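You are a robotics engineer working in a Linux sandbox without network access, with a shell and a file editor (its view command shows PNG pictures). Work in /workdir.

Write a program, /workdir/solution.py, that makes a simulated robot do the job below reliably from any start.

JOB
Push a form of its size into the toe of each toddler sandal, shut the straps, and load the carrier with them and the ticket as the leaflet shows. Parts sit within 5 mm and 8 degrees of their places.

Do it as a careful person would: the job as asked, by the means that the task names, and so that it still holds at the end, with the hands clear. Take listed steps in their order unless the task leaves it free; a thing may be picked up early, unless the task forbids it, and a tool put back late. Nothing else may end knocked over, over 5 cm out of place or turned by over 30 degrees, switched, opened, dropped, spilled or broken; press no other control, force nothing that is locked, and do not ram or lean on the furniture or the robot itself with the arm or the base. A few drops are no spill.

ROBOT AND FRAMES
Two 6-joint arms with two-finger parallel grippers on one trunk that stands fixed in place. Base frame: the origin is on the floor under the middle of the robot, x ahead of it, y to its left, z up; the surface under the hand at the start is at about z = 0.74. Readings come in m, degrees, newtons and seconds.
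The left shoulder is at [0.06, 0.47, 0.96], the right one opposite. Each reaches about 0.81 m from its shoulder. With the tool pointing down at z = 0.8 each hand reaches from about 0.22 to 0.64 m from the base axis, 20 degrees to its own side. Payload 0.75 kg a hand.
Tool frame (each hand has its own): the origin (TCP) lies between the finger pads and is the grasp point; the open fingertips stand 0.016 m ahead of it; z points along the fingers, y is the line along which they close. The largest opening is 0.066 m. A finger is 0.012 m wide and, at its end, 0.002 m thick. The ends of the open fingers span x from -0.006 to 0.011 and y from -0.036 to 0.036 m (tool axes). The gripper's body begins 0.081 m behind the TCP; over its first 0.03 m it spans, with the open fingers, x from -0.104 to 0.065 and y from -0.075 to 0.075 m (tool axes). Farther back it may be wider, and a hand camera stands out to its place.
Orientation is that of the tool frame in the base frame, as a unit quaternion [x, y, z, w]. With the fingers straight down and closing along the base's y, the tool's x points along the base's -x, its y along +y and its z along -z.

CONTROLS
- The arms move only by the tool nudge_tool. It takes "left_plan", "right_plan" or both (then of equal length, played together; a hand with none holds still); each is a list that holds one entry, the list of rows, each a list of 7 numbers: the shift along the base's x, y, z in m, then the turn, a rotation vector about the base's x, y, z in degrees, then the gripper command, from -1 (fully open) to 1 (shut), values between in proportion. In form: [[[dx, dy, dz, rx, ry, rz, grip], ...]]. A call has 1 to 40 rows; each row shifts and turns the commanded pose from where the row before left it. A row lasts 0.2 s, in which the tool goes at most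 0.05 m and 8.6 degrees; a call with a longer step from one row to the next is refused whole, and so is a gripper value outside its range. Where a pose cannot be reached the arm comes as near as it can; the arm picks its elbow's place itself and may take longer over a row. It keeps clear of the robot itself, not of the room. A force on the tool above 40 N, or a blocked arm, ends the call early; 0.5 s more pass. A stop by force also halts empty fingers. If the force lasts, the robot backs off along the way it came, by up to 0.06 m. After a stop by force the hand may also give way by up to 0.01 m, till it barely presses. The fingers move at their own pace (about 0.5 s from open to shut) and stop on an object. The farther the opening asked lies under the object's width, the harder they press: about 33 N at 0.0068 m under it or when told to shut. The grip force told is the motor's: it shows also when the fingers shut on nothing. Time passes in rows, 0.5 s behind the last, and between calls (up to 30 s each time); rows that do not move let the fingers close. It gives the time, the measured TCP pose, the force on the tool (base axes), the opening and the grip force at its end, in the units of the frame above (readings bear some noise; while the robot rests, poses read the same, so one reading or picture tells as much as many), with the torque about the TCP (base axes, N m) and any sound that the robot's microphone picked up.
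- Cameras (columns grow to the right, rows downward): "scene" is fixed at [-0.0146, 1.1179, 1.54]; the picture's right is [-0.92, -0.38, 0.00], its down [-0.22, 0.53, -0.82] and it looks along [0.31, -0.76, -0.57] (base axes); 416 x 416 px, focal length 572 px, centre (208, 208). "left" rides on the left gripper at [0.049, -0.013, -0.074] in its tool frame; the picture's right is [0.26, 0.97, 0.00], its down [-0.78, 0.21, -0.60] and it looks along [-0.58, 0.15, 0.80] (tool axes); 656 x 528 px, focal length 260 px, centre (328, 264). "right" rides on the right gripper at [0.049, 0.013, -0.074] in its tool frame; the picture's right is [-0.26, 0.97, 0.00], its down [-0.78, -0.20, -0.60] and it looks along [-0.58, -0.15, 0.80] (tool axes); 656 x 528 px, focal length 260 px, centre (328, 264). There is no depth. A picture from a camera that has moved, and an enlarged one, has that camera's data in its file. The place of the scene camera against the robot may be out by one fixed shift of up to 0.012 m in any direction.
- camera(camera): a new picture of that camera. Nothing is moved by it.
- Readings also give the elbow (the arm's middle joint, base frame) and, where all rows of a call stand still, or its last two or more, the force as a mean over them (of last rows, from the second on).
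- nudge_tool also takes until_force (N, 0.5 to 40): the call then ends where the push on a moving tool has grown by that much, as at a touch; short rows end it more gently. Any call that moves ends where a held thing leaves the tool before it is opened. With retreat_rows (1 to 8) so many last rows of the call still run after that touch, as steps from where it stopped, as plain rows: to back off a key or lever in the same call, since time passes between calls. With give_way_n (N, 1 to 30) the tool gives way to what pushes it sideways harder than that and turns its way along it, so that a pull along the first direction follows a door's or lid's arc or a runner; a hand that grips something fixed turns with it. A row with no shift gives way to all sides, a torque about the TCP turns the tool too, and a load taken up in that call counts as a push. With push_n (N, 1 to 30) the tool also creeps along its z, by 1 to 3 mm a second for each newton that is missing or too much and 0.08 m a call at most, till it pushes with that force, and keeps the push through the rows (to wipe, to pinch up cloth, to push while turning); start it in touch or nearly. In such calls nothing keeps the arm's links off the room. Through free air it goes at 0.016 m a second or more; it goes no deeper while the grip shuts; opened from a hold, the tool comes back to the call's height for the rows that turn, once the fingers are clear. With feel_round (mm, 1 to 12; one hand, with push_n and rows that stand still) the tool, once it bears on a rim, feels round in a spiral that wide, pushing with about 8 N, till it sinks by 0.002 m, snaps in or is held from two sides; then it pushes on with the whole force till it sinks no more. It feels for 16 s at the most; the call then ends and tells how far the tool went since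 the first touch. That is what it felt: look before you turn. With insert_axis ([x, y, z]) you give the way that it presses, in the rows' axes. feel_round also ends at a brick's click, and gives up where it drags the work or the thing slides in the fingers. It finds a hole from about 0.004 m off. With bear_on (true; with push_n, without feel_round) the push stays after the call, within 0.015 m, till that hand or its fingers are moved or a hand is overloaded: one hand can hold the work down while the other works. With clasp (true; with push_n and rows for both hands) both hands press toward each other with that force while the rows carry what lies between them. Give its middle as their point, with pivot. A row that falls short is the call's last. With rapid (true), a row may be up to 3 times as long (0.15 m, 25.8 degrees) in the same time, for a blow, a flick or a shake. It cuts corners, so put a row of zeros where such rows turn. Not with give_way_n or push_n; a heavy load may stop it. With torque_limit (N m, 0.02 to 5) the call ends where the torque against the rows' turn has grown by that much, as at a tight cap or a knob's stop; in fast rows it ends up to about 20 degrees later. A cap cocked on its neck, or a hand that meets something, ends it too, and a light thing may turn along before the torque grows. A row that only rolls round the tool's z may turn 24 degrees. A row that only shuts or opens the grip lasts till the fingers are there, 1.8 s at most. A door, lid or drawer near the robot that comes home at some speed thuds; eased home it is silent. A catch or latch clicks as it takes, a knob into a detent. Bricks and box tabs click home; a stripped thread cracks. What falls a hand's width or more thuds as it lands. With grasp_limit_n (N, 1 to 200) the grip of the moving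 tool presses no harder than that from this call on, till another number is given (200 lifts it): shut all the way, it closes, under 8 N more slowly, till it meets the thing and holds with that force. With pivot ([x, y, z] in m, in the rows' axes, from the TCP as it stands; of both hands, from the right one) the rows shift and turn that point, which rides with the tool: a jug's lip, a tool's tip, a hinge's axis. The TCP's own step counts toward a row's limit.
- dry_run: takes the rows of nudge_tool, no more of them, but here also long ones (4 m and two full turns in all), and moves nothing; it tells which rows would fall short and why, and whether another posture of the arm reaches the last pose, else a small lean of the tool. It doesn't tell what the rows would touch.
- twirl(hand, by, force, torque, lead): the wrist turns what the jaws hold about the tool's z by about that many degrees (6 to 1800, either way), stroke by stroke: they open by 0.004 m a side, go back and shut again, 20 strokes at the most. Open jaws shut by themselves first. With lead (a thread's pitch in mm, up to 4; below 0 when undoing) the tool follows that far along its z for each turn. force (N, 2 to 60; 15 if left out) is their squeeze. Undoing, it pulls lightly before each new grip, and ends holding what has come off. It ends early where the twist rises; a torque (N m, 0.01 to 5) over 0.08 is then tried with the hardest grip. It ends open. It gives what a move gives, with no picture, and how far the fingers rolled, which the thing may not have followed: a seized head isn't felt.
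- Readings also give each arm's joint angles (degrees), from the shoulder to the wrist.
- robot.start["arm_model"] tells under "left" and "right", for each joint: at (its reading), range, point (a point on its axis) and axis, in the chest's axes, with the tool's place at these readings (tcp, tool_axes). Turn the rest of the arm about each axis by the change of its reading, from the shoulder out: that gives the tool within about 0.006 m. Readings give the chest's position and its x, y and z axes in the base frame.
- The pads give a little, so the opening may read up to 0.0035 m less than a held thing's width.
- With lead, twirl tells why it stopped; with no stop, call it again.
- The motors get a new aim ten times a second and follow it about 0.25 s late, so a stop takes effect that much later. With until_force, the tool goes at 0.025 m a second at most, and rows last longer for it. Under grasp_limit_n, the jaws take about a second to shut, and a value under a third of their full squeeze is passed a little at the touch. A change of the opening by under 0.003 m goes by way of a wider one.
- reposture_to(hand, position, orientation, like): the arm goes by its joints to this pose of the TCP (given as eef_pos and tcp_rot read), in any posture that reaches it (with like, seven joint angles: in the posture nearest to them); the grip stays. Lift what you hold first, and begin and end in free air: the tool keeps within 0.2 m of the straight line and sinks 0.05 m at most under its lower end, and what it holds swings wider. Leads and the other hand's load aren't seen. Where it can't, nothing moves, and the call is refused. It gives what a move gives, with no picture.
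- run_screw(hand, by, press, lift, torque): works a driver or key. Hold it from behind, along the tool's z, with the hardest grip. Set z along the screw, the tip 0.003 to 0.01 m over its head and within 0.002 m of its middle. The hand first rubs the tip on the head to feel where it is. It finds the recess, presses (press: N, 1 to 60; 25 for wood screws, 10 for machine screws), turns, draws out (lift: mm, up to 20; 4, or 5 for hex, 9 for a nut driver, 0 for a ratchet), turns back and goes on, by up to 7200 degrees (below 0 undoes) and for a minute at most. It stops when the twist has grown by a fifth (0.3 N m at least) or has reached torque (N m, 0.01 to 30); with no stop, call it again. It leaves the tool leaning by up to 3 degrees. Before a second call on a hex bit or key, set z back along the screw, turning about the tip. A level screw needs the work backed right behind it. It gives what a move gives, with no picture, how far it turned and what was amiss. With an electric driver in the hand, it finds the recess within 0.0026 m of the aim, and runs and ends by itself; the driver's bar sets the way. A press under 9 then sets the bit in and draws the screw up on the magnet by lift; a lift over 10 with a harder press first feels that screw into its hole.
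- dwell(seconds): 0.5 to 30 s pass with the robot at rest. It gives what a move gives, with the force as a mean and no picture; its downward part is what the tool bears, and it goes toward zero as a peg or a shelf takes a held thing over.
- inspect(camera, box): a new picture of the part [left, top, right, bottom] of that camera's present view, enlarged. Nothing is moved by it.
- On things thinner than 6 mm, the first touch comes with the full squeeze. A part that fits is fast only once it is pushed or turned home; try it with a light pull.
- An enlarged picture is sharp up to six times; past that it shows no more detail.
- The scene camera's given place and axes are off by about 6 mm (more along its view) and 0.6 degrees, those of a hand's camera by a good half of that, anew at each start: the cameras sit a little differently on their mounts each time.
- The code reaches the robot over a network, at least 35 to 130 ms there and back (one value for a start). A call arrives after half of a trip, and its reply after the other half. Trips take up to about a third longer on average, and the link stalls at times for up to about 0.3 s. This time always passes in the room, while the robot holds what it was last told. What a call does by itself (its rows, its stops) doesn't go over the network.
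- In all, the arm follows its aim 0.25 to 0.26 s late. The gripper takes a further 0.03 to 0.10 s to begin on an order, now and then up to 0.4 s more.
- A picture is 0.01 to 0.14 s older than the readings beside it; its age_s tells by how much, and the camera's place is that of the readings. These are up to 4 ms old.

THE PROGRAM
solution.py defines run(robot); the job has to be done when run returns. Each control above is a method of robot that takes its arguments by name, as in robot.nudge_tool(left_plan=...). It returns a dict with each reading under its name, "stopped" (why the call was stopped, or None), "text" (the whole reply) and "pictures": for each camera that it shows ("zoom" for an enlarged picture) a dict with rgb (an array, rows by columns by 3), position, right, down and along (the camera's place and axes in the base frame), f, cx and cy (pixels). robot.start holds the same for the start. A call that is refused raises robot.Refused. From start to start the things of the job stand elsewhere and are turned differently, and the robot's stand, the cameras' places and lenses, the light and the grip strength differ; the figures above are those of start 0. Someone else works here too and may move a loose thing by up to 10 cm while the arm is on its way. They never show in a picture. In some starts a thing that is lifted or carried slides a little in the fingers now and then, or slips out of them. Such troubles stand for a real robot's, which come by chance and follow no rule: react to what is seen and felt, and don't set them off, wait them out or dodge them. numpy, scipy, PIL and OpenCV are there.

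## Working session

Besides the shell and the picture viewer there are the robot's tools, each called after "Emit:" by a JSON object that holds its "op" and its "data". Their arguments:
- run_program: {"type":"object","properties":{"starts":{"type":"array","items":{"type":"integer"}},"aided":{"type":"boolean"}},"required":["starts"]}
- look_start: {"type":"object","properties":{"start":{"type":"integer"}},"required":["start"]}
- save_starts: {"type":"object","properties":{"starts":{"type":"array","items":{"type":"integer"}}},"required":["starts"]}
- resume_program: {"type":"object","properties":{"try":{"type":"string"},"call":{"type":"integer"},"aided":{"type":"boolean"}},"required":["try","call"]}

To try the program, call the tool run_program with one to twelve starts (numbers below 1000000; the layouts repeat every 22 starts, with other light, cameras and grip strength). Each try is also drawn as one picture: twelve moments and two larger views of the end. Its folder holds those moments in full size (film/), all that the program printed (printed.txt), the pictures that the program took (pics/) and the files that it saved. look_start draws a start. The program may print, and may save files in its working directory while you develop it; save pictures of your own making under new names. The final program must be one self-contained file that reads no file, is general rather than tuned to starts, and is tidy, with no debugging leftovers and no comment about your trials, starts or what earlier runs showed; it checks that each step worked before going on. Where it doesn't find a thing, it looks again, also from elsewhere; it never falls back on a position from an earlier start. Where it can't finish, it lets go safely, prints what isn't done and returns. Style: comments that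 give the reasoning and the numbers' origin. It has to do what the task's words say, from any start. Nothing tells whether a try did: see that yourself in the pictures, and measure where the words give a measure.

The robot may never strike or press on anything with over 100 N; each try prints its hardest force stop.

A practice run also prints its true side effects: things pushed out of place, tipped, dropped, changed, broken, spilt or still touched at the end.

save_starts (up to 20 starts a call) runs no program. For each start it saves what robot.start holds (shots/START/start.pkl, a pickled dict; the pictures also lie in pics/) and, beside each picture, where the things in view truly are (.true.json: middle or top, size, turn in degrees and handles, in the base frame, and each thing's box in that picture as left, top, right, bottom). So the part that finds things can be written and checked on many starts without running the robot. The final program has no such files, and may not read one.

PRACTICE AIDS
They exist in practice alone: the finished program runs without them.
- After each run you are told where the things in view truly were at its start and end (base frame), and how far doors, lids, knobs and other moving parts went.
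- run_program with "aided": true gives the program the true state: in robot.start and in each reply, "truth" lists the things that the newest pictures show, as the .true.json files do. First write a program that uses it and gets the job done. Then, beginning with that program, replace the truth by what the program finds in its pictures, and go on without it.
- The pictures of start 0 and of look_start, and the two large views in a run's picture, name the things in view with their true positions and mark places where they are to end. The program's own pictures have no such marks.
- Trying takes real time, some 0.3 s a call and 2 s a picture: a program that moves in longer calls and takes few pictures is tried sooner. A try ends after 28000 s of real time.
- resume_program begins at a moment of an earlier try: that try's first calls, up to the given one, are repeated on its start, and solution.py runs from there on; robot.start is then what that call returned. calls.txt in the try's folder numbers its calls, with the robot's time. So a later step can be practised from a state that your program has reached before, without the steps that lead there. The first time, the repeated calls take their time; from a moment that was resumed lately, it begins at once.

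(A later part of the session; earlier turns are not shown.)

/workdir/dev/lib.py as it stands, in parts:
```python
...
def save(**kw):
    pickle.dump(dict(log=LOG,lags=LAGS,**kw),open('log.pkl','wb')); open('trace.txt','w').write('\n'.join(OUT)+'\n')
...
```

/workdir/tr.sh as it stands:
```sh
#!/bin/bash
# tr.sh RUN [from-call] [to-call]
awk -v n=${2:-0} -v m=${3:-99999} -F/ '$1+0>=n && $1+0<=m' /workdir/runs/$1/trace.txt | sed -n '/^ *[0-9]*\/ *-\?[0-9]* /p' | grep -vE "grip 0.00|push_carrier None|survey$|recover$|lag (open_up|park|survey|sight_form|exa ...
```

```bash
cd /workdir; ./tr.sh 049_start17 305 362; echo ======; ./tr.sh 049_start3 185 235
```

```text
 308/ 49 put_down right (572.1 -172.1 747.0 y-0.6)
 308/ 49 carry 65 [17 16 16 15 15 15 15 50 50 50 50 50 50 50 50 50 27] cpu 0.6
 311/ 50 fit sight_held<put_down sandal 21 L d (0.9 1.8 1.7 y1.3 p-0.7 r0.2) share 0.76 len 0.72
 313/ 50 lag put_down<seat [ 0.9 -0.8 3.9] [ 0.1 -0.1 -0.2] op 0.0028
 321/ 52 sight examine sandal 21 L d (1.0 -1.2 0.8 y-0.1 p-0.7 r0) score 1.37 1.37
 321/ 52 strap 98 [95.8]
 321/ 52 off (0.7 -0.5 0.8 y-0.1 p-0.7 r0)
 321/ 52 ## put a form into the sandal 21 L
 321/ 52 insert_form sandal 21 L
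 321/ 52 pick right form 21 (-1.6 0 18.0 y180.0 p0.0 r180.0)
 323/ 53 sight pick form 21 d (0.5 -0.5 0 y-0.4) score 1.47 1.38
 327/ 53 grip 0.0425
 328/ 53 STOP stopped in row 4 (right hand): the held thing left the tool; the commanded pose is now the measured one
 330/ 53 FAIL Trying to put a form into the sandal 21 L: the right arm was stopped: stopped in row 4 (right hand): the held thing left the tool; the c
 350/ 59 ## put a form into the sandal 21 L
 350/ 59 insert_form sandal 21 L
 350/ 59 pick right form 21 (-1.6 0 18.0 y180.0 p0.0 r180.0)
 353/ 60 sight pick form 21 d (0.6 -0.4 0 y-0.5 p0.0 r0) score 1.51 1.51
 357/ 60 grip 0.0435
 358/ 60 STOP stopped in row 4 (right hand): the held thing left the tool; the commanded pose is now the measured one
 360/ 60 FAIL Trying to put a form into the sandal 21 L: the right arm was stopped: stopped in row 4 (right hand): the held thing left the tool; the c
======
 191/ 40 sight examine sandal 24 R d (-0.4 1.9 1.9 y-0.1 p0 r-0.5) score 1.47 1.47
 191/ 40 strap 112 [88.0]
 191/ 40 off (0 1.5 1.9 y0 p0 r-0.5)
 191/ 40 ## put a form into the sandal 24 R
 191/ 40 insert_form sandal 24 R
 191/ 40 push_carrier [12. 50. 0.]
 194/ 40 lag move<push_carrier [ 0.1 -0.6 3.2] [ 0. 0. -0.2] op 0.066
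 197/ 40 lag push_carrier<insert_form [ 1.7 6.1 -1.7] [0.4 0. 0.4] op 0.066
 198/ 40 lag push_carrier<insert_form [ 1.9 6.4 -1.5] [0.4 0.3 0.2] op 0.066
 202/ 41 fit track_carrier<check_carrier carrier d (-4.3 -1.2 0 y0.1) share 0.83 len 0.36
 202/ 41 fit track_carrier<check_carrier carrier d (0 -1.8 0 y0.0) share 0.89 len 0.33
 202/ 41 pick left form 24 (-2.0 0 19.8 y180.0 p20.0 r180.0)
 205/ 42 sight pick form 24 d (-1.3 -0.1 0 y0.7) score 1.14 1.15
 209/ 42 grip 0.0491
 210/ 42 grip 0.0491
 210/ 42 put_down left (403.8 -40.1 747.6 y3.7 p-21.7 r0)
 210/ 42 carry 54 [17 16 15 15 14 38 38 38 38 38 38 38 38 29] cpu 0.4
 214/ 42 lag put_down<fetch [ 0. -0.4 2.8] [-0.2 0.1 0.1] op 0.0491
 216/ 42 pick right form 24 (-6.0 0 13.3 y0 p20.0 r180.0)
 221/ 43 sight pick form 24 d (1.4 0 -0.5 y-0.3 p0 r-0.1) score 1.06 1.07
 225/ 43 grip 0.0511
 226/ 43 grip 0.0511
 226/ 43 carry 62 [26 26 26 26 27 27 29 31 32 32 32 40 54 68 84 97] cpu 0.3
 228/ 43 grip 0.0511
 229/ 44 fit sight_held<insert_form form 24 d (1.1 -0.1 1.2 y0.8 p-1.7 r-0.9) share 0.68 len 0.27
 229/ 44 sight insert_form sandal 24 R d (-0.8 1.2 0 y-0.2 p0.0 r0) score 0.91 0.58
 231/ 44 lag insert_form<attempt [ 9.7 0.5 22.6] [-0.8 -2.4 1.5] op 0.0512
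 232/ 44 FAIL Trying to put a form into the sandal 24 R: something is in the way of the right hand.
 233/ 44 grip 0.0511
 233/ 44 put_down right (405.2 -40.0 747.6 y3.3 p-21.7 r0)
 233/ 44 carry 41 [77 78 83 81 78 77 76 76 75 76 19] cpu 0.5
```

```bash
cd /workdir; ./tr.sh 049_start5 95 125; echo ...; ./tr.sh 049_start5 255 312; cat dev/sh.py
```

```text
 96/ 26 sight pick sandal 24 L d (-1.2 1.5 0 y1.1.0) score 1.31 1.31
 101/ 26 put_down left (586.0 178.1 747.0 y-6.6 p0.0 r0)
 101/ 26 carry 27 [30 29 29 28 28 27 27] cpu 0.2
 103/ 27 fit sight_held<put_down sandal 24 L d (1.6 1.2 2.5 y0.4 p-0.9 r-0.2) share 0.72 len 0.40
 105/ 27 lag put_down<seat [ 0.1 -1.2 3.5] [-0. -0.2 0.4] op 0.0038
 113/ 29 sight examine sandal 24 L d (0.5 -1.0 2.1 y0.5 p-0.2 r-0.1) score 1.51 1.51
 113/ 29 strap 96 [96.6]
 113/ 29 off (0.4 -1.5 2.1 y0.5 p-0.2 r-0.1)
 113/ 29 ## put a form into the sandal 24 L
 113/ 29 insert_form sandal 24 L
 113/ 29 pick right form 24 (-2.0 0 19.8 y180.0 p20.0 r180.0)
 119/ 30 sight pick form 24 d (20.7 -23.8 0 y-27.9.0) score -0.59 0.34
 119/ 30 FAIL Trying to put a form into the sandal 24 L: the form 24 is not where it was.
...
 258/ 57 sight examine sandal 24 R d (0.3 1.0 2.1 y1.3 p-0.2 r-0.5) score 1.48 1.48
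 258/ 57 strap 92 [93.0]
 258/ 57 off (0.1 0.9 2.1 y1.3 p-0.2 r-0.5)
 258/ 57 ## put a form into the sandal 24 R
 258/ 57 insert_form sandal 24 R
 258/ 57 push_carrier [ 0. 50. 0.]
 263/ 57 lag push_carrier<insert_form [-1.8 0. -3.5] [-0.2 0. 0.4] op 0.065
 265/ 57 lag push_carrier<insert_form [ 2.7 -5.7 0. ] [-0.3 0.1 -0.2] op 0.0651
 266/ 57 lag push_carrier<insert_form [ 2.1 -6.3 0.5] [-0.2 0.1 -0.3] op 0.065
 270/ 58 fit track_carrier<check_carrier carrier d (4.2 -3.2 0 y-0.6) share 0.85 len 0.78
 270/ 58 fit track_carrier<check_carrier carrier d (0 0 0 y0 p0.0 r0) share 0.86 len 0.79
 270/ 58 pick left form 24 (-8.2 0 19.4 y180.0 p40.0 r180.0)
 275/ 59 sight pick form 24 d (-1.6 -0.5 0 y0.2) score 0.64 0.64
 275/ 59 FAIL Trying to put a form into the sandal 24 R: the form 24 is not where it was.
 291/ 65 fit track_carrier<survey carrier d (-0.1 1.0 0 y0.1 p0.0 r0) share 0.87 len 2.00
 307/ 71 ## put a form into the sandal 24 R
 307/ 71 insert_form sandal 24 R
 307/ 71 pick left form 24 (-8.2 0 19.4 y180.0 p40.0 r180.0)
 309/ 72 sight pick form 24 d (-1.6 -0.5 0 y0) score 0.69 0.69
 309/ 72 FAIL Trying to put a form into the sandal 24 R: the form 24 is not where it was.
from vw import *
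import glob
def lastrun(): return sorted(glob.glob('/workdir/runs/[0-9]*'))[-1].split('/')[-1]
def load(run):
    D=pickle.load(open(f'/workdir/runs/{run}/log.pkl','rb'))
    for l in D['log']:
        if l['pic']['rgb'].ndim<3: l['pic']['rgb']=cv2.imdecode(l['pic']['rgb'],1)
    return D
def draw(l,g=1,i=''):
    im=(255*(l['pic']['rgb'][...,::-1]/255)**g).astype(np.uint8)
    for P in l.get('ov',[]): cv2.polylines(im,[(cv2.convexHull(projl(l,P).astype(np.float32)).clip(-3000,3000)*16-8).astype(np.int32)],True,(0,255,0),1,cv2.LINE_AA,4)
    cv2.putText(im,'%s %s %s'%(i,l['arm'][0],l['tag']),(5,22),0,.7,(0,255,255),2); return im
if __name__=='__main__':
    run=lastrun() if sys.argv[1]=='-' else sys.argv[1]
    L=load(run)['log']; A=sys.argv[4:]
    def ok(i,l):
        for a in A:
            if a[0].isdigit():
                lo,_,hi=a.partition('-')
                if int(lo)<=i<=int(hi or lo): return True
            elif l['tag'].startswith(a): return True
        return not A
    S=[draw(l,.8,i) for i,l in enumerate(L) if ok(i,l)]
    mont(S,'/workdir/tmp/m.png',int(sys.argv[2]),float(sys.argv[3])); print(run,len(S),'of',len(L))
```

```bash
cd /workdir/dev; export OMP_NUM_THREADS=1; python3 sh.py 049_start5 3 0.8 30 59 72; cp ../tmp/m.png ../tmp/m1.png; python3 sh.py 049_start3 2 0.9 43 44;  cp ../tmp/m.png ../tmp/m2.png; cd ..; ./tr.sh 049_start5 119 200 | head -60
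```

```text
049_start5 3 of 111
049_start3 2 of 99
 119/ 30 sight pick form 24 d (20.7 -23.8 0 y-27.9.0) score -0.59 0.34
 119/ 30 FAIL Trying to put a form into the sandal 24 L: the form 24 is not where it was.
 151/ 42 ## put a form into the sandal 24 L
 151/ 42 insert_form sandal 24 L
 151/ 42 pick right form 24 (-2.0 0 19.8 y180.0 p20.0 r180.0)
 153/ 43 sight pick form 24 d (-0.6 0.3 0 y0.2) score 1.27 1.26
 157/ 43 grip 0.049
 158/ 43 grip 0.049
 158/ 43 put_down right (456.5 -8.2 747.6 y-6.6 p-21.7 r0.0)
 158/ 43 carry 38 [26 24 25 25 25 25 25 26 26 26] cpu 0.2
 165/ 43 lag put_down<fetch [-0. 1. 2.] [ 0. -0.1 0.2] op 0.049
 167/ 43 pick left form 24 (-2.0 0 13.3 y180.0 p20.0 r180.0)
 172/ 44 sight pick form 24 d (-0.3 -0.6 0.1 y0.9.4) score 1.24 1.21
 176/ 44 grip 0.0509
 177/ 44 grip 0.0509
 177/ 44 carry 71 [ 26 26 26 27 29 30 31 22 57 115 114 112 111 110 110 110 110 110] cpu 0.7
 179/ 44 grip 0.0509
 180/ 45 fit sight_held<insert_form form 24 d (0.2 -0.4 1.3 y-0.9 p-0.1 r0.1) share 0.66 len 0.26
 180/ 45 sight insert_form sandal 24 L d (-0.5 0.3 0 y0 p0.0 r0) score 1.57 1.57
 183/ 45 lag insert_form<attempt [-0.6 -0.3 0.3] [-0.1 -0. -0.4] op 0.0509
 183/ 45 grip 0.0509
 185/ 45 ## push the form home in the sandal 24 L
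 185/ 45 push_form sandal 24 L
 191/ 47 sight sight_form sandal 24 L d (0.6 0.9 0 y0.4.0) score 1.44 1.44
 191/ 47 form (-5.9 -2.1 12.5 y4.3 p0.0 r0) score 1.37 1.35 1.35 1.38 1.37 true (-5.8 -1.9 1.0) y4 tilt 0
 196/ 47 lag push_form<attempt [ 0.1 -0.4 -0.9] [0.2 0.1 0.1] op 0.0033
 198/ 47 lag push_form<attempt [-2.1 -0.8 0.2] [-0. 0.4 -0.3] op 0.0238
 199/ 47 lag push_form<attempt [-1.7 2.1 -2. ] [ 0.5 0.4 -0.2] op 0.0237
```

View /workdir/tmp/m1.png

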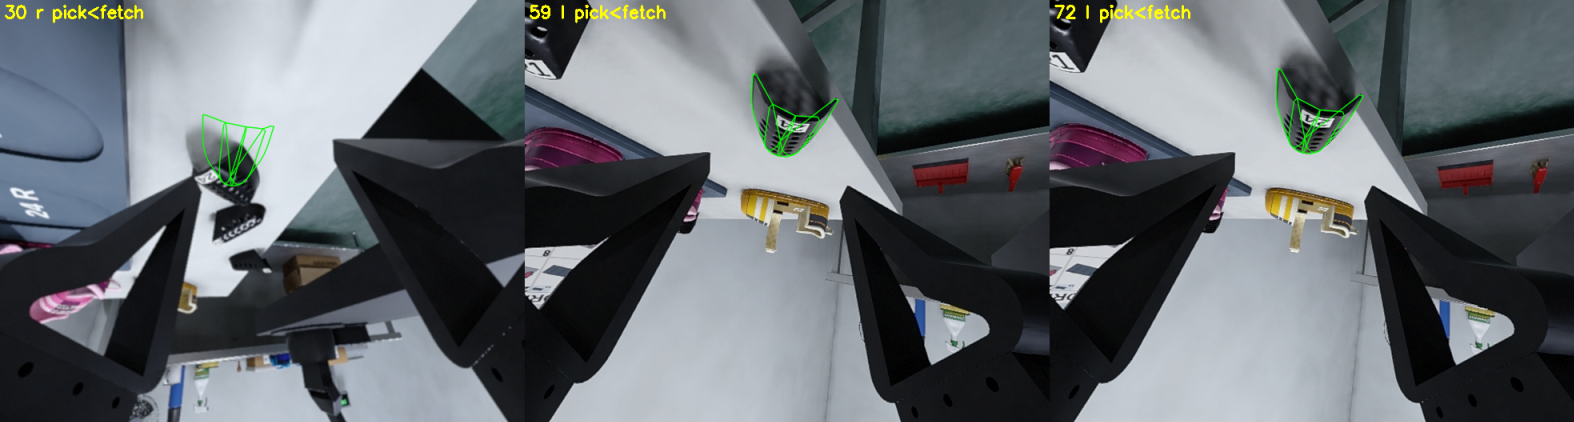

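View /workdir/tmp/m2.png

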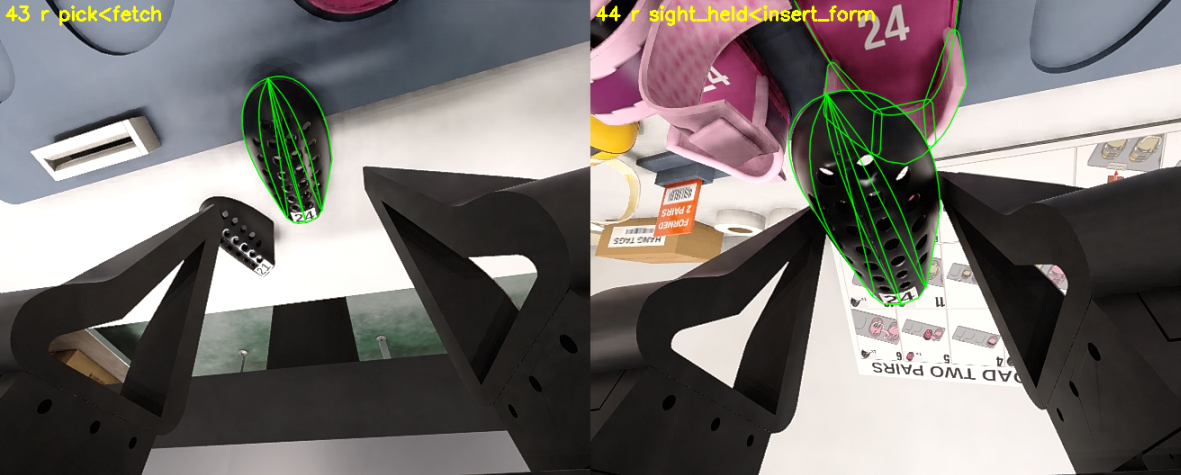

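```bash
cd /workdir/dev; export OMP_NUM_THREADS=1; python3 sh.py 049_start3 2 0.9 39 40; cd ..; ./tr.sh 049_start3 160 191;  ./tr.sh 049_start3 255 300 | grep -E "strap|lag ins|FAIL|push_c|pick r|pick l"; cat src/p4_shapes.py | sed -n 1,100p
```

```text
049_start3 2 of 99
 160/ 34 SOUND heard: click
 160/ 34 lag shut_strap<attempt [-0. -0.5 1. ] [-0.1 -0.1 0. ] op 0
 167/ 36 sight examine sandal 24 L d (-0.1 0.1 1.7 y-0.2 p0.0 r0.6) score 1.42 1.42
 167/ 36 strap 2 [0]
 167/ 36 off (1.7 -0.5 1.7 y1.1 p0.0 r0.6)
 167/ 36 ## seat the sandal 24 R
 167/ 36 seat sandal 24 R
 167/ 36 pick left sandal 24 R (-40.0 -32.4 42.0 y165.0 p-40.0 r180.0)
 172/ 37 sight pick sandal 24 R d (1.4 -1.4 0 y-0.4) score 1.43 1.43
 177/ 37 put_down left (542.4 -29.4 747.0 y-176.3.0)
 177/ 37 carry 65 [26 26 26 26 26 26 26 26 26 26 44 74 74 74 74 74 27] cpu 0.3
 179/ 37 lag put_down<seat [ 1.7 2. -2. ] [0.4 0.2 0.3] op 0.0039
 180/ 38 fit sight_held<put_down sandal 24 R d (0.1 -1.1 0.2 y-0.9 p1.3 r-0.4) share 0.64 len 0.26
 183/ 38 lag put_down<seat [ 0.3 -1.8 3.7] [-0.5 -0.4 -0.3] op 0.0039
 191/ 40 sight examine sandal 24 R d (-0.4 1.9 1.9 y-0.1 p0 r-0.5) score 1.47 1.47
 191/ 40 strap 112 [88.0]
 191/ 40 off (0 1.5 1.9 y0 p0 r-0.5)
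 191/ 40 ## put a form into the sandal 24 R
 191/ 40 insert_form sandal 24 R
 191/ 40 push_carrier [12. 50. 0.]
 276/ 56 pick right form 24 (-6.0 0 13.3 y0 p20.0 r180.0)
 288/ 58 lag insert_form<attempt [ 8.7 2. 23.9] [-0.5 -2.1 1.4] op 0.0514
 289/ 58 FAIL Trying to put a form into the sandal 24 R: something is in the way of the right hand.


# ---------------------------------------------------------------- shapes

# Things are modelled as unions of convex parts. The numbers (mm) were fitted to outlines in
# calibrated close-ups of size 24; size 21 is the same shape, scaled by the ratio of the lengths.
SCALE = {24: 1.0, 21: 0.895}
FOOTBED = 12.5
BALL = unit(np.array([p for p in itertools.product((-1.0, 0.0, 1.0), repeat=3) if any(p)]))


def rounded(first, last, count, *fullness):
    """An arc of the unit circle, squared off the more the farther `fullness` is above 2."""
    angles = np.linspace(first, last, count) * DEG
    arc = np.c_[np.cos(angles), np.sin(angles)]
    return np.sign(arc) * np.abs(arc) ** (2 / np.array(fullness))


def mirrored(points):
    return np.vstack([points, points[::-1] * (1, -1, 1)])


def dome(rim, heights, arch, base):
    """Copies of an arch, stood on the points (x, half width) of a rim."""
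    return np.array([(x, width * y, base + height * z) for (x, width), height in zip(rim, heights) for y, z in arch])


def box(x, y, z):
    return np.array(list(itertools.product(x, y, z)), float)


# The padded edge of the heel wall, from its front end to the middle of the back.
COLLAR = CubicSpline(range(-3, 4), [(-35.5, 33.4, 46.2), (-58.3, 27.2, 45.3), (-70.5, 17.8, 48.1), (-75.7, 0, 54.6),
                                    (-70.5, -17.8, 48.1), (-58.3, -27.2, 45.3), (-35.5, -33.4, 46.2)])
VAMP_EDGE = 23.6


def sandal_parts(size, foot):
    """Sole, toe cap and three pieces of the heel wall. x points to the toe; foot is 1 for left and -1 for right."""
    rim = np.r_[rounded(0, 90, 15, 3.2, 2.7) * (61.5, 36.2), rounded(95, 180, 15, 2.7, 2.85) * (101.3, 36.2)] + (19.9, 0)
    sole = mirrored(np.vstack([at_height(rim, 0.6), at_height(rim, 13.6)]))
    cap = rounded(0, 90, 12, 3.2, 2.7)
    heights = (36.8 - 11.2 * cap[:, 0]) * cap[:, 1] ** 0.7
    toe = dome(cap * (57.2, 35.5) + (VAMP_EDGE, 0), heights, rounded(0, 180, 13, 3.65, 2.2), 13.6)
    top = COLLAR(np.linspace(-3, 3, 13))
    bottom = at_height(top * (1.113, 0.98, 1) + (4.1, 0, 0), 16.6)
    heel = [(np.r_[top[k:k + 5], bottom[k:k + 5]][:, None] + 3 * BALL).reshape(-1, 3) for k in (0, 4, 8)]
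    for part in sole, toe:      # the toe is drawn toward the inner side
        part[:, 1] -= foot * 4.8 * np.clip((part[:, 0] - 19) / 62.4, 0, 1) ** 2.35
    return [part * SCALE[size] * MM for part in (sole, toe, *heel)]


# The strap is a stiff band on a hinge at the sandal's inner side; its line is given across the sandal, as it stands open.
HINGE, STRAP_OPEN, STRAP_EDGES = np.array([36.0, 21.0]), 95 * DEG, (-2.0, 19.5)
STRAP_LINE = np.array([(36, 21), (52, 21), (68, 27), (79, 42), (82, 58), (77, 75), (62, 88), (45, 89)])
STRAP_TAB = (42, 97)


def strap_points(size, foot, angle, line=STRAP_LINE):
    """Points of the strap's middle line, with the strap open by this angle."""
    across = (line - HINGE) @ rot(2, STRAP_OPEN - angle)[:2, :2].T + HINGE
    return np.c_[np.full(len(line), np.mean(STRAP_EDGES)), across * (-foot, 1)] * SCALE[size] * MM


def strap_parts(size, foot, angle):
    line = strap_points(size, foot, angle)
    edges = box(np.subtract(STRAP_EDGES, np.mean(STRAP_EDGES)) * SCALE[size], (-1, 1), (-1, 1)) * MM
    return [(line[k:k + 2, None] + edges).reshape(-1, 3) for k in range(len(line) - 1)]


FORM_HALF_LENGTH, FORM_HEIGHT, FORM_FOOT = 37.5, 34.5, 20.4     # its rim ends FORM_FOOT behind its middle


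def strips(shell, width):
    """A shell, given as arches one behind the other, cut lengthwise into convex parts."""
    return [shell[:, k:k + width + 1].reshape(-1, 3) for k in range(0, shell.shape[1] - 1, width)]


def form_shell(size):
    """x points to the form's nose; its open rear, 2.4 mm thick, leans back to the lip."""
    nose = rounded(0, 90, 12, 2.2)
    arch = np.array([(1, 0), (0.61, 0.65), (0.48, 0.85), (0.31, 0.96), (0, 1)])
    arch = np.r_[arch, arch[-2::-1] * (-1, 1)]
    front = dome(nose * (43.5, 25.6) - (6, 0), (29.4 - 6.6 * nose[:, 0]) * nose[:, 1] ** 0.62, arch, 0)
    rear = np.c_[-FORM_FOOT - (FORM_HALF_LENGTH - FORM_FOOT) * arch[:, 1], arch * (25.6, FORM_HEIGHT)]
    return np.vstack([front, rear * (1, 0.91, 0.93), rear]).reshape(-1, len(arch), 3) * SCALE[size] * MM


FORM_LABEL = np.array([(x, y, z - 0.022 * y * y) for x, z in [(-36.3, 34.5), (-26.6, 33)] for y in (-8, -4, 0, 4, 8)])


# A finger's cross-section (mm, tool axes) by the height above the TCP, measured in side views:
# height, least x, greatest x, inner face and outer face from half the opening.
FINGER = np.array([(-16, -4, 8, 0, 2), (0, -10, 11, 1.4, 8.5), (20, -19, 16, 3, 19.5), (30, -23, 19, 4, 25),
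                   (45, -30, 27, 5, 27), (70, -30, 27, 5, 27)], float)


def finger_parts(opening):
    points = np.vstack([box((x0, x1), (inner, outer), [-h]) for h, x0, x1, inner, outer in FINGER]) * MM
    return [(points + (0, opening / 2, 0)) * (1, side, 1) for side in (1, -1)]
```

View /workdir/tmp/m.png

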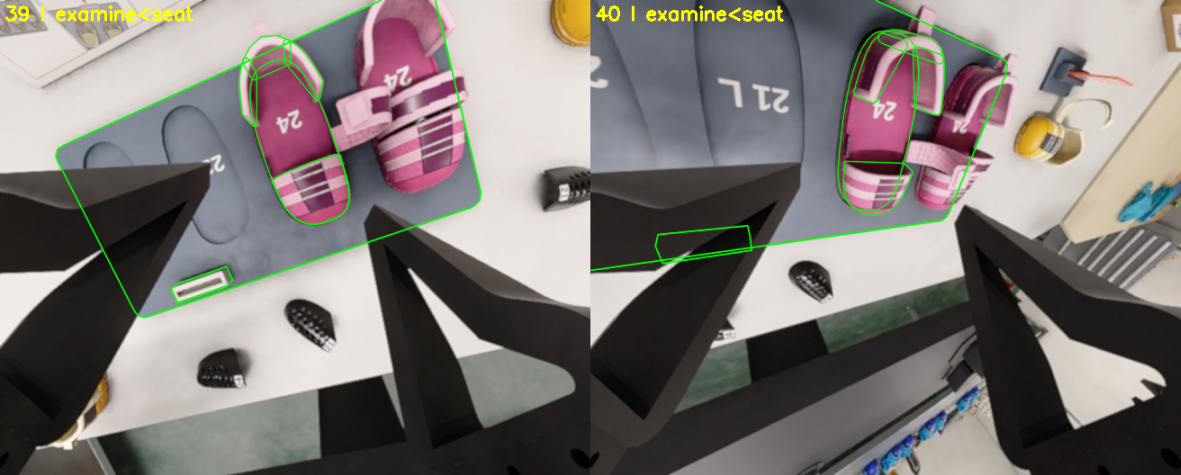

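```bash
cd /workdir; for r in runs/04[4-9]*; do grep -B1 -h " strap [0-9]" $r/trace.txt | awk '/sight examine/{n=$5" "$6; if($3=="sight")n=$6" "$7} /strap [0-9]/{ if($NF!="[]" && $(NF-1)>30) print n,$(NF-1),$NF}'; done | sed 's/examine//; s/sandal//' | sort | awk '{k=$1" "$2; a[k]=a[k]" "$3"/"substr($4,2,length($4)-2)} END{for(k in a) print k,a[k]}'; cat dev/sa2.py | head -40
```

```text
21 R  100/95.7 100/96.2 104/96.9 96/95.8 96/96.2 98/93.9
24 R  100/95.8 100/95.9 100/95.9 102/96.4 112/88.0 86/93.3 90/90.8 90/95.9 92/93.0 94/94.3
21 L  94/96.2 96/95.1 96/95.4 96/95.4 96/95.4 96/95.9 96/96.0 96/96.1 96/96.5 98/95.5 98/95.6 98/95.8 98/96.4 98/96.4
24 L  100/98.2 102/96.7 90/96.5 92/95.4 92/95.6 92/96.4 96/96.3 96/96.4 96/96.5 96/96.5 96/96.6 96/96.7 96/96.8 96/96.9 96/97.0 98/96.1 98/96.3 98/96.3 98/96.5 98/96.9
from off import *
S=pickle.load(open('/workdir/tmp/straps.pkl','rb'))
def scores(self,views,feat):
    line = resample(STRAP_LINE[2:], 3, closed=False)
    def score(angle):
        middle = strap_points(self.size, self.foot, angle, line)
        outward = np.cross(np.gradient(middle, axis=0), (self.foot, 0, 0))
        total = 0
        for view in views:
            outside = np.sum((apply(inv(self.pose), view.pose[:3, 3]) - middle) * outward, axis=1) > 0
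            across = np.array([(-8.5, 8.5, -13.5, 0 if facing else 13.5) for facing in outside]) * self.scale * MM
            pixels = view.project(apply(self.pose, middle[:, None] + across[..., None] * (1, 0, 0)))
            seen = lookup(view.fingers, pixels.reshape(-1, 2)).reshape(-1, 4).max(axis=1) == 0
            total += np.nansum(feat(sample(view.image, pixels))[seen] @ (1, 1, -1, -1))
        return total
    return np.array([score(a*DEG) for a in A])
A=np.arange(0,126,2)
F=dict(mn=lambda c:c.min(-1).clip(.3,.6), red=lambda c:c[...,0].clip(.4,.8), both=lambda c:c.min(-1).clip(.3,.6)+c[...,0].clip(.4,.8))
for run,i,name,pose,views,tag,txt in S:
    s=named(name).at(pose); out=''
    for k,f in F.items():
        sc=scores(s,views,f); b=sc.argmax(); out+=' | %s %3d %.1f/%.1f'%(k,A[b],sc[b],sc[np.abs(A-A[b])>16].max())
    print(run,i,name[7:],tag[8:12],txt.strip()[:14],out)
```

```bash
cd /workdir; ./tr.sh 049_start20 335 380; echo ...; ./tr.sh 049_start57 435 472
```

```text
 335/ 57 lag put_down<fetch [ 0.4 -1.2 2.7] [-0.2 -0.1 0. ] op 0.0429
 337/ 57 pick left form 21 (-1.5 0 13.3 y180.0 p20.0 r180.0)
 341/ 58 sight pick form 21 d (-0.2 1.5 0.1 y-0.1) score 1.27 1.28
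 345/ 58 grip 0.0462
 346/ 58 grip 0.0462
 346/ 58 carry 91 [27 37 39 42 42 38 38 38 38 38 38 41 43 14 22 32 41 51 61 70 79 89 98] cpu 0.6
 349/ 58 grip 0.0455
 350/ 59 fit sight_held<insert_form form 21 d (-0.9 -1.1 1.9 y-1.0 p-1.9 r-0.2) share 0.65 len 0.23
 350/ 59 sight insert_form sandal 21 L d (0 -0.3 0 y-0.2 p0.0 r0) score 1.49 1.49
 354/ 59 lag insert_form<attempt [ 0.4 -0. -0.7] [-0.1 0.1 -0. ] op 0.0455
 354/ 59 grip 0.0455
 356/ 59 ## push the form home in the sandal 21 L
 356/ 59 push_form sandal 21 L
 362/ 61 sight sight_form sandal 21 L d (-0.1 2.1 0 y0.1 p0.0 r0) score 1.13 1.13
 362/ 61 form (-8.0 -5.9 11.2 y-4.0) score 1.22 1.22 1.21 1.22 1.21 true (-8.4 -6.0 0) y-4 tilt 0
 366/ 61 lag push_form<attempt [ 1. 0.9 -0.7] [-0.1 -0.1 -0.1] op 0.0032
 368/ 61 lag push_form<attempt [2.5 1. 1.5] [-0.1 -0.6 0.2] op 0.0214
 375/ 63 sight sight_form sandal 21 L d (3.0 -2.5 0 y2.4) score 1.23 1.23
 375/ 63 form (35.0 7.0 11.2 y16.7 p0.0 r0) score 0.21 -0.08 0.23 0.05 0.22 true (35.7 -2.2 0) y-2 tilt 0
 375/ 63 FAIL Trying to push the form home in the sandal 21 L: the form 21 is not to be seen in the sandal 21 L.
...
 437/ 84 grip 0.0456
 438/ 84 grip 0.0449
 438/ 84 carry 52 [16 16 17 18 19 43 49 56 63 69 77 85 93] cpu 0.6
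 440/ 84 grip 0.0449
 441/ 85 fit sight_held<insert_form form 21 d (-1.1 -1.5 -0.8 y-0.3 p1.4 r-1.0) share 0.68 len 0.22
 441/ 85 sight insert_form sandal 21 L d (-0.1 -0.1 0 y-0.2 p0.0 r0) score 1.45 1.45
 448/ 85 lag insert_form<attempt [-0.8 -0.4 1.2] [ 0.2 -0.1 -0. ] op 0.0449
 448/ 85 grip 0.0449
 450/ 85 ## push the form home in the sandal 21 L
 450/ 85 push_form sandal 21 L
 456/ 87 sight sight_form sandal 21 L d (0.6 0.2 0 y0.1.0) score 1.16 1.16
 456/ 87 form (-9.5 -4.7 11.2 y1.1.0) score 1.31 1.31 1.31 1.31 1.31 true (-9.4 -3.9 0) y1 tilt 0
 460/ 87 lag push_form<attempt [-0.4 0.2 -0.6] [0.2 0.2 0.1] op 0.0032
 462/ 87 lag push_form<attempt [-2.4 -0.9 -0.4] [-0.1 0.5 -0.4] op 0.0214
 469/ 89 sight sight_form sandal 21 L d (0 -0.3 0 y0.3.0) score 1.22 1.22
 469/ 89 form (37.6 -1.9 11.2 y8.5) score 0.24 0.28 0.37 0.32 0.28 true (36.6 -3.5 0) y5 tilt 0
 469/ 89 FAIL Trying to push the form home in the sandal 21 L: the form 21 is not to be seen in the sandal 21 L.
```

```bash
cd /workdir/dev; export OMP_NUM_THREADS=1; python3 sh.py 049_start20 2 0.8 62 63; cp ../tmp/m.png ../tmp/m1.png; python3 sh.py 049_start57 2 0.8 88 89; python3 -c "
from PIL import Image
a,b=Image.open('../tmp/m1.png'),Image.open('../tmp/m.png'); c=Image.new('RGB',(max(a.width,b.width),a.height+b.height)); c.paste(a,(0,0)); c.paste(b,(0,a.height)); c.save('../tmp/m.png')"; cd ..; grep -h "  form (" runs/04[69]*/trace.txt | grep "true (3\|true (4" | sed 's/ p.*r-\?0.0)//; s/.*form//' | awk '{m=0; for(i=7;i<=11;i++) if($i>m) m=$i; print $1,$2,$3,$5,m,$13,$14,$16}' | sort -k5 -n | head -40; cat dev/off.py
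```

```text
049_start20 2 of 103
049_start57 2 of 123
(35.0 7.0 11.2 y16.7 0.23 (35.7 -2.2 y-2
(37.6 -1.9 11.2 y8.5 0.37 (36.6 -3.5 y5
(41.1 -1.1 12.5 y-3.9 0.46 (40.0 -1.0 y-4
(36.5 -1.2 11.2 y12.9 0.47 (35.7 -3.1 y9
(41.0 1.0 12.5 y2.1 0.53 (40.0 0.2 y0
(37.0 -1.3 11.2 y-5.2 0.55 (35.7 0.0 y-2
(40.6 -0.4 12.5 y1.1 0.55 (39.0 0.2 y1
(36.3 -0.2 11.2 y-2.4 0.59 (35.7 0.7 y-1
(41.7 -1.0 12.5 y2.6 0.60 (39.0 -0.8 y3
(39.2 -1.3 12.5 y-1.6 0.65 (38.0 0.4 y0
(41.6 -0.7 12.5 y2.2 0.65 (40.0 0.2 y2
(41.4 -0.9 12.5 y1.5 0.66 (40.4 -0.6 y2
(37.8 -0.8 11.2 y-1.1 0.67 (36.8 1.2 y3
(41.3 -0.4 12.5 y-0.8 0.67 (40.0 -0.5 y-2
(41.5 -0.4 12.5 y1.0 0.70 (41.0 -0.8 y0
(-2.4 -7.2 11.2 y2.1 0.71 (35.6 -3.9 y4
(-6.3 -7.5 11.2 y2.6 0.71 (36.7 -3.3 y5
(40.6 -1.9 12.5 y-1.3 0.71 (40.0 -1.5 y-1
(41.4 -0.6 12.5 y0.5 0.71 (40.0 -0.5 y1
(-13.3 -0.9 11.2 y8.5 0.72 (35.7 -2.9 y3
(40.6 -1.7 12.5 y-3.0 0.73 (40.0 -1.8 y-1
(40.7 -0.8 12.5 y-0.8 0.73 (40.3 -0.1 y0
(41.2 -2.4 12.5 y-7.6 0.73 (41.0 -2.4 y-7
(41.5 -3.5 12.5 y-6.4 0.73 (40.2 -1.6 y-3
(-5.1 -8.2 11.2 y-8.3 0.75 (35.7 -2.9 y5
(-12.6 -3.6 11.2 y-3.2 0.76 (36.9 -2.5 y3
(-8.8 -7.8 11.2 y5.7 0.76 (35.6 -3.5 y5
(-12.2 -3.4 11.2 y-1.9 0.78 (36.9 -2.5 y3
(-5.9 1.9 11.2 y8.4 0.78 (34.7 -2.6 y-2
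(-7.5 -3.1 11.2 y21.4 0.78 (35.7 -2.2 y-2
(-6.1 0.9 11.2 y-7.7 0.79 (35.0 -0.8 y-2
(41.1 -2.9 12.5 y1.6 0.79 (40.0 -1.2 y4
(37.4 0.7 11.2 y4.4 0.81 (35.7 1.0 y5
(-12.7 -1.8 11.2 y-3.7 0.82 (35.3 -1.0 y3
(-13.7 -7.2 11.2 y3.9 0.84 (35.6 -3.9 y4
(36.0 0.2 11.2 y-0.4 0.85 (34.7 1.0 y2
(34.8 -0.9 11.2 y-9.6 0.87 (33.9 -1.6 y-8
(37.2 -1.7 11.2 y4.6 0.87 (35.9 -3.5 y3
(41.3 -1.0 12.5 y-1.2 0.87 (40.0 -0.8 y-2
(40.6 0.4 12.5 y1.0 0.88 (40.0 0.2 y0
from sh import *
from pl1 import world,mkarm,layout
def views_of(run,idx=None):
    D=pickle.load(open(f'/workdir/runs/{run}/log.pkl','rb')); st=int(run.split('start')[1]); A={n:mkarm(n,st) for n in('left','right')}; V={}
    for i,l in enumerate(D['log']):
        if idx is not None and i not in idx: continue
        l['pic']['rgb']=cv2.imdecode(l['pic']['rgb'],1)
        a=A[l['arm']]; a.mount=l['mount']; a.shoulder=l['shoulder']; a.errors=l['errors']; a.whites=[l['white']]; a.reply={l['arm']+'_opening':l['opening']}
        v=View(a,l['pic'],False); v.log=l; V[i]=v
    return D,V
def thing_of(name,parts0):
    for t in [Sandal(24,1),Sandal(24,-1),Sandal(21,1),Sandal(21,-1),Form(24),Form(21),Ticket(),Stand(),Carrier()]:
        if t.parts[0].shape==parts0.shape and np.allclose(t.parts[0],parts0,atol=1e-5): return t
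def named(n): return [t for t in [Sandal(24,1),Sandal(24,-1),Sandal(21,1),Sandal(21,-1),Form(24),Form(21),Ticket(),Stand(),Carrier()] if t.name==n][0]
def fit_thing(v,k=-1):
    F=v.log['fits']; name,p0,r=F[k][:3]
    if not name.startswith('is_'): return named(name).at(p0)
    start=sum({'is_pink':5,'is_yellow':5,'is_plate':2}.get(f[0],1) for f in F[:k])
    return thing_of(name,apply(inv(r[0]),v.log['ov'][start])).at(p0)
def edges_img(v,th,pose,reach=3,hiding=(),size=520,crop=True):
    R=[]; pixel=np.linalg.norm(v.pose[:3,3]-pose[:3,3])/v.focal
    for parts,colours in th.outlines:
        pts,px,nm=outline(v,[apply(pose,p) for p in parts],max(2*MM/pixel,2)); seen=lookup(v.fingers|covered(v,hiding,grow=int(v.focal/100)),px)==0; px,nm=px[seen],nm[seen]
        if len(px): R.append((px,nm,*find_edges(v,px,nm,max(reach*MM/pixel,1.5),*colours)))
    allp=np.vstack([r[0] for r in R]) if R else np.array([[0,0],v.size]); lo,hi=allp.min(0)-15,allp.max(0)+15; k=size/(hi-lo).max(); M=np.array([[k,0,-k*lo[0]+k/2-.5],[0,k,-k*lo[1]+k/2-.5]])
    im=cv2.warpAffine((255*(v.log['pic']['rgb'][...,::-1]/255)**.8).astype(np.uint8),M,(size,size),flags=cv2.INTER_CUBIC)
    for r in R:
      for p,n,o,f in zip(*r):
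        q=((p-lo)*k).astype(int).tolist(); cv2.circle(im,q,2 if f else 1,(0,200,0) if f and abs(o)*pixel<2.5*np.hypot(.4*MM,.4*pixel) else (0,0,255) if f else (255,128,0),-1)
        if f: cv2.line(im,q,((p+o*n-lo)*k).astype(int).tolist(),(0,255,255),1)
    return im
def true_of(v,word): return [t for t in v.log['truth'] or [] if word in t['name']]
if __name__=='__main__':
    run=lastrun() if sys.argv[1]=='-' else sys.argv[1]; idx=[int(a.split(':')[0]) for a in sys.argv[2:]]; D,V=views_of(run,idx); S=[]
    for a,i in zip(sys.argv[2:],idx):
        v=V[i]; k=int(a.split(':')[1]) if ':' in a else -1; f=v.log['fits'][k]; th=fit_thing(v,k); r=f[2]
        if os.environ.get('REFIT'): r=fit_outline([v],th,(9,6,4,2),*((th.play,v.tool) if v.log['tag'].startswith('sight_held') else (ON_TABLE,None)),f[3])
        S.append(edges_img(v,th,r[0],hiding=f[3])); print(i,th.name,ps(f[1]),ps(r[0]),'%.2f %.2f'%r[1:])
    mont(S,'/workdir/tmp/m.png',3,1)
```

View /workdir/tmp/m.png

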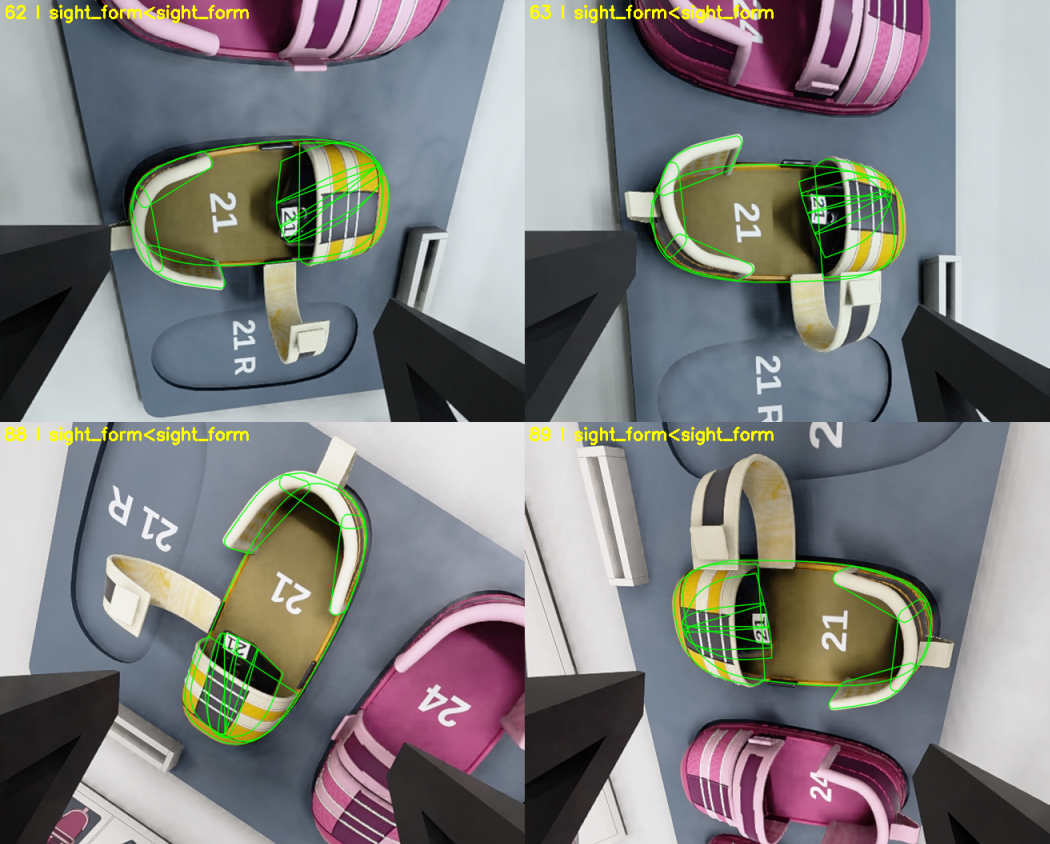

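```bash
cd /workdir; for r in runs/04[0-9]*; do awk -v r=$r '/ push_form sandal/{n=$(NF-1)" "$NF; first=""} /  form \(/{ if (match($0,/true.*/)) {t=substr($0,RSTART+5); if(first=="") first=t; else print n, "|", first, "->", t}}' $r/trace.txt; done | sed 's/ tilt 0//g; s/ -\?[01]\.[0-9])/)/g' | sort | awk '{printf "%s ;  ", $0; if(NR%2==0) print ""}'
```

```text
21 L | (-10.1 -5.5) y0 -> (35.7 -3.1) y9 ;  21 L | (-11.3 -3.0) y2 -> (35.9 -3.5) y3 ;  
21 L | (-6.3 -4.0) y-1 -> (35.7 0.0) y-2 ;  21 L | (-8.3 -2.0) y-1 -> (35.7 0.7) y-1 ;  
21 L | (-8.3 -4.0) y-2 -> (35.7 -1.7) y4 ;  21 L | (-8.4 -6.0) y-4 -> (35.7 -2.2) y-2 ;  
21 L | (-9.4 -3.9) y1 -> (36.6 -3.5) y5 ;  21 L | (34.7 -2.6) y-2 -> (35.0 -0.8) y-2 ;  
21 L | (34.7 -2.6) y-2 -> (35.3 -2.4) y-3 ;  21 L | (35.3 -2.4) y-3 -> (35.7 -1.2) y-3 ;  
21 L | (35.6 -3.5) y5 -> (35.6 -3.9) y4 ;  21 L | (35.6 -3.5) y5 -> (36.7 -3.3) y5 ;  
21 L | (35.6 -3.9) y4 -> (35.7 -2.9) y5 ;  21 L | (35.6 -3.9) y4 -> (36.9 -2.5) y3 ;  
21 L | (35.7 -2.2) y-2 -> (34.7 -2.6) y-2 ;  21 L | (35.7 -2.2) y-2 -> (34.8 -1.6) y-2 ;  
21 L | (36.9 -2.5) y3 -> (35.3 -1.0) y3 ;  21 L | (36.9 -2.5) y3 -> (35.7 -2.9) y3 ;  
21 R | (-10.2 4.1) y1 -> (36.8 1.2) y3 ;  21 R | (-4.3 2.0) y-2 -> (35.7 1.0) y5 ;  
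21 R | (-4.3 5.0) y-5 -> (35.7 0.0) y2 ;  21 R | (-7.3 -0.0) y-3 -> (34.7 1.0) y2 ;  
21 R | (-8.1 1.2) y-6 -> (33.8 -1.9) y-8 ;  21 R | (-8.1 1.2) y-6 -> (33.9 -1.6) y-8 ;  
24 L | (-10.1 -3.9) y3 -> (40.0 -1.8) y-1 ;  24 L | (-10.3 -4.8) y3 -> (40.0 -1.5) y-1 ;  
24 L | (-11.3 -3.7) y-3 -> (41.0 -2.4) y-7 ;  24 L | (-11.7 -4.4) y0 -> (40.2 -1.6) y-3 ;  
24 L | (-12.1 -3.9) y1 -> (38.0 0.4) y0 ;  24 L | (-5.8 -1.9) y4 -> (40.3 -0.1) y0 ;  
24 L | (-6.0 -1.0) y-2 -> (40.0 -1.0) y-4 ;  24 L | (-7.1 -6.0) y3 -> (40.0 -0.8) y-2 ;  
24 L | (-8.1 -4.0) y4 -> (41.0 -0.8) y0 ;  24 L | (-9.2 -2.9) y3 -> (40.0 -0.5) y-2 ;  
24 R | (-5.0 2.0) y0 -> (40.0 0.2) y0 ;  24 R | (-6.0 -0.0) y-2 -> (40.0 0.2) y0 ;  
24 R | (-6.0 2.0) y-1 -> (40.0 -1.2) y4 ;  24 R | (-7.0 1.0) y1 -> (40.0 -0.5) y1 ;  
24 R | (-8.0 2.0) y2 -> (40.0 0.2) y2 ;  24 R | (-8.7 2.3) y2 -> (40.4 -0.6) y2 ;  
24 R | (-9.0 2.0) y-1 tilt 1 -> (39.0 0.2) y1 ;  24 R | (-9.9 4.1) y-3 -> (39.0 -0.8) y3 ;  
```

```bash
cd /workdir; ./tr.sh 049_start12 515 641 | grep -v "fit track" | head -50; echo; ./tr.sh 049_start45 165 255 | grep -v "fit track"| head -50
```

```text
 520/ 89 sight sight_form sandal 21 R d (2.4 0.1 0 y0.7) score 1.19 1.19
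 520/ 89 form (34.8 -0.9 11.2 y-9.6) score 0.85 0.87 0.81 0.84 0.83 true (33.9 -1.6 0) y-8 tilt 0
 520/ 89 ## shut the strap of the sandal 21 R
 520/ 89 shut_strap sandal 21 R
 524/ 89 lag shut_strap<attempt [ 1.1 -1.6 1.1] [ 0. -0.1 0.2] op 0
 525/ 89 SOUND heard: click
 525/ 89 lag shut_strap<attempt [ 1. -1.9 1.1] [-0.1 -0. 0.1] op 0
 532/ 91 sight examine sandal 21 R d (-6.2 0.8 3.0 y-0.6 p0.1 r-0.3) score 1.27 1.27
 532/ 91 strap 0 [0]
 532/ 91 off (1.5 0.7 3.0 y0 p0.1 r-0.3)
 532/ 91 ## put the ticket into its holder
 532/ 91 load_ticket
 536/ 93 sight load_ticket ticket stand d (-0.9 1.5 0 y1.0.0) score 1.12 1.12
 536/ 93 sight load_ticket ticket d (1.2 0.5 0.5 y0.1 p-0.5 r0.1) score 1.56 1.69
 536/ 93 push_carrier [ -6. -25. 0.]
 541/ 93 lag push_carrier<load_ticket [-4.4 1.4 -3.5] [0.2 1.1 0.1] op 0.066
 543/ 93 lag push_carrier<load_ticket [-1.4 6. -1.7] [0.4 0.1 0. ] op 0.066
 544/ 93 lag push_carrier<load_ticket [ 0.5 5.5 -0.8] [ 0.3 0.3 -0.1] op 0.066
 548/ 94 FAIL Trying to put the ticket into its holder: no hand can bring the ticket to its holder.
 563/100 ## put the ticket into its holder
 563/100 load_ticket
 568/102 sight load_ticket ticket stand d (-1.6 1.4 0 y1.1.0) score 1.10 1.10
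 568/102 sight load_ticket ticket d (1.2 0.5 0.3 y0.1 p-0.5 r0.1) score 1.61 1.69
 568/102 pick right ticket (0 0 69.0 y30.0 p50.0 r180.0)
 570/103 sight pick ticket d (-1.8 0 0 y-1.3) score 1.29 1.29
 572/103 lag pick<load_ticket [-2.6 -1.1 -3.8] [-0.2 0.3 0.1] op 0.0656
 576/103 lag pick<load_ticket [-0.1 -0. -3.3] [ 0.1 0.1 -0. ] op 0.0656
 582/103 FAIL Trying to put the ticket into its holder: the ticket is not between the fingers.
 598/109 ## put the ticket into its holder
 598/109 load_ticket
 603/110 lag sight_ticket<load_ticket [-0.8 -0.3 -4.7] [-0.1 0.3 -0. ] op 0.0654
 604/111 sight load_ticket ticket stand d (-2.5 -7.3 0 y-0.1.0) score 1.11 1.11
 604/111 sight load_ticket ticket d (0.4 0.7 1.0 y0.7 p0.5 r-0.4) score 1.62 1.61
 604/111 FAIL Trying to put the ticket into its holder: no hand can bring the ticket to its holder.
 619/117 ## put the ticket into its holder
 619/117 load_ticket
 625/119 sight load_ticket ticket stand d (-2.6 -7.4 0 y0.4.0) score 1.08 1.08
 625/119 sight load_ticket ticket d (0.5 0.7 1.1 y0.9 p0.5 r-0.5) score 1.66 1.63
 625/119 FAIL Trying to put the ticket into its holder: no hand can bring the ticket to its holder.

 167/ 34 fit sight_held<put_down sandal 24 R d (-0.9 -0.9 0.4 y-0.2 p0.5 r-0.2) share 0.80 len 0.42
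 169/ 34 lag put_down<seat [0.4 0. 3.6] [ 0.1 -0.2 -0.2] op 0.0033
 177/ 36 sight examine sandal 24 R d (1.4 -0.1 1.7 y-0.3 p-0.3 r-0.5) score 1.47 1.47
 177/ 36 strap 90 [90.8]
 177/ 36 off (1.8 -0.5 1.7 y-0.1 p-0.3 r-0.5)
 177/ 36 ## put a form into the sandal 24 R
 177/ 36 insert_form sandal 24 R
 177/ 36 push_carrier [ 0. 50. 0.]
 185/ 36 lag push_carrier<insert_form [ 2.9 -6.5 0.9] [ 0.1 -0.5 -0.4] op 0.0647
 186/ 36 lag push_carrier<insert_form [ 2.9 -7.4 0.9] [-0. -0.5 -0.4] op 0.0647
 190/ 37 pick left form 24 (-8.2 0 19.4 y180.0 p40.0 r180.0)
 195/ 38 sight pick form 24 d (-0.3 -0.2 0 y-0.7.0) score 0.80 0.64
 199/ 38 grip 0.048
 200/ 38 grip 0.048
 200/ 38 carry 60 [ 14 14 14 28 83 111 110 110 110 110 110 110 110 110 110] cpu 0.7
 202/ 38 grip 0.048
 203/ 39 fit sight_held<insert_form form 24 d (-0.6 -1.9 -1.7 y1.7 p2.4 r-4.1) share 0.35 len 0.25
 203/ 39 sight insert_form sandal 24 R d (-3.9 -21.6 0 y-5.0 p0.0 r0) score -0.11 0.56
 203/ 39 FAIL Trying to put a form into the sandal 24 R: the sandal 24 R is not where it was.
 204/ 39 grip 0.048
 204/ 39 put_down left (403.8 187.7 740.0 y-3.4 p0.0 r0)
 204/ 39 carry 60 [110 110 110 110 110 110 110 110 110 110 110 69 14 15 18] cpu 0.7
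 210/ 39 lag put_down<free_hand [ 0.6 -1.2 2. ] [ 0. -0.2 -0.3] op 0.0477
 245/ 51 ## put a form into the sandal 24 R
 245/ 51 insert_form sandal 24 R
 245/ 51 push_carrier [ 0. 50. 0.]
 250/ 51 lag push_carrier<insert_form [2.7 1.6 5.7] [ 0.4 0. -0.1] op 0.0649
 251/ 51 lag move<push_carrier [2.7 1.5 5.8] [ 0.5 -0.2 -0.2] op 0.0645
 252/ 51 lag move<push_carrier [2.6 1.3 5.8] [ 0.5 -0.2 -0.5] op 0.0644
 252/ 51 FAIL Trying to put a form into the sandal 24 R: something is in the way of the right hand.
```

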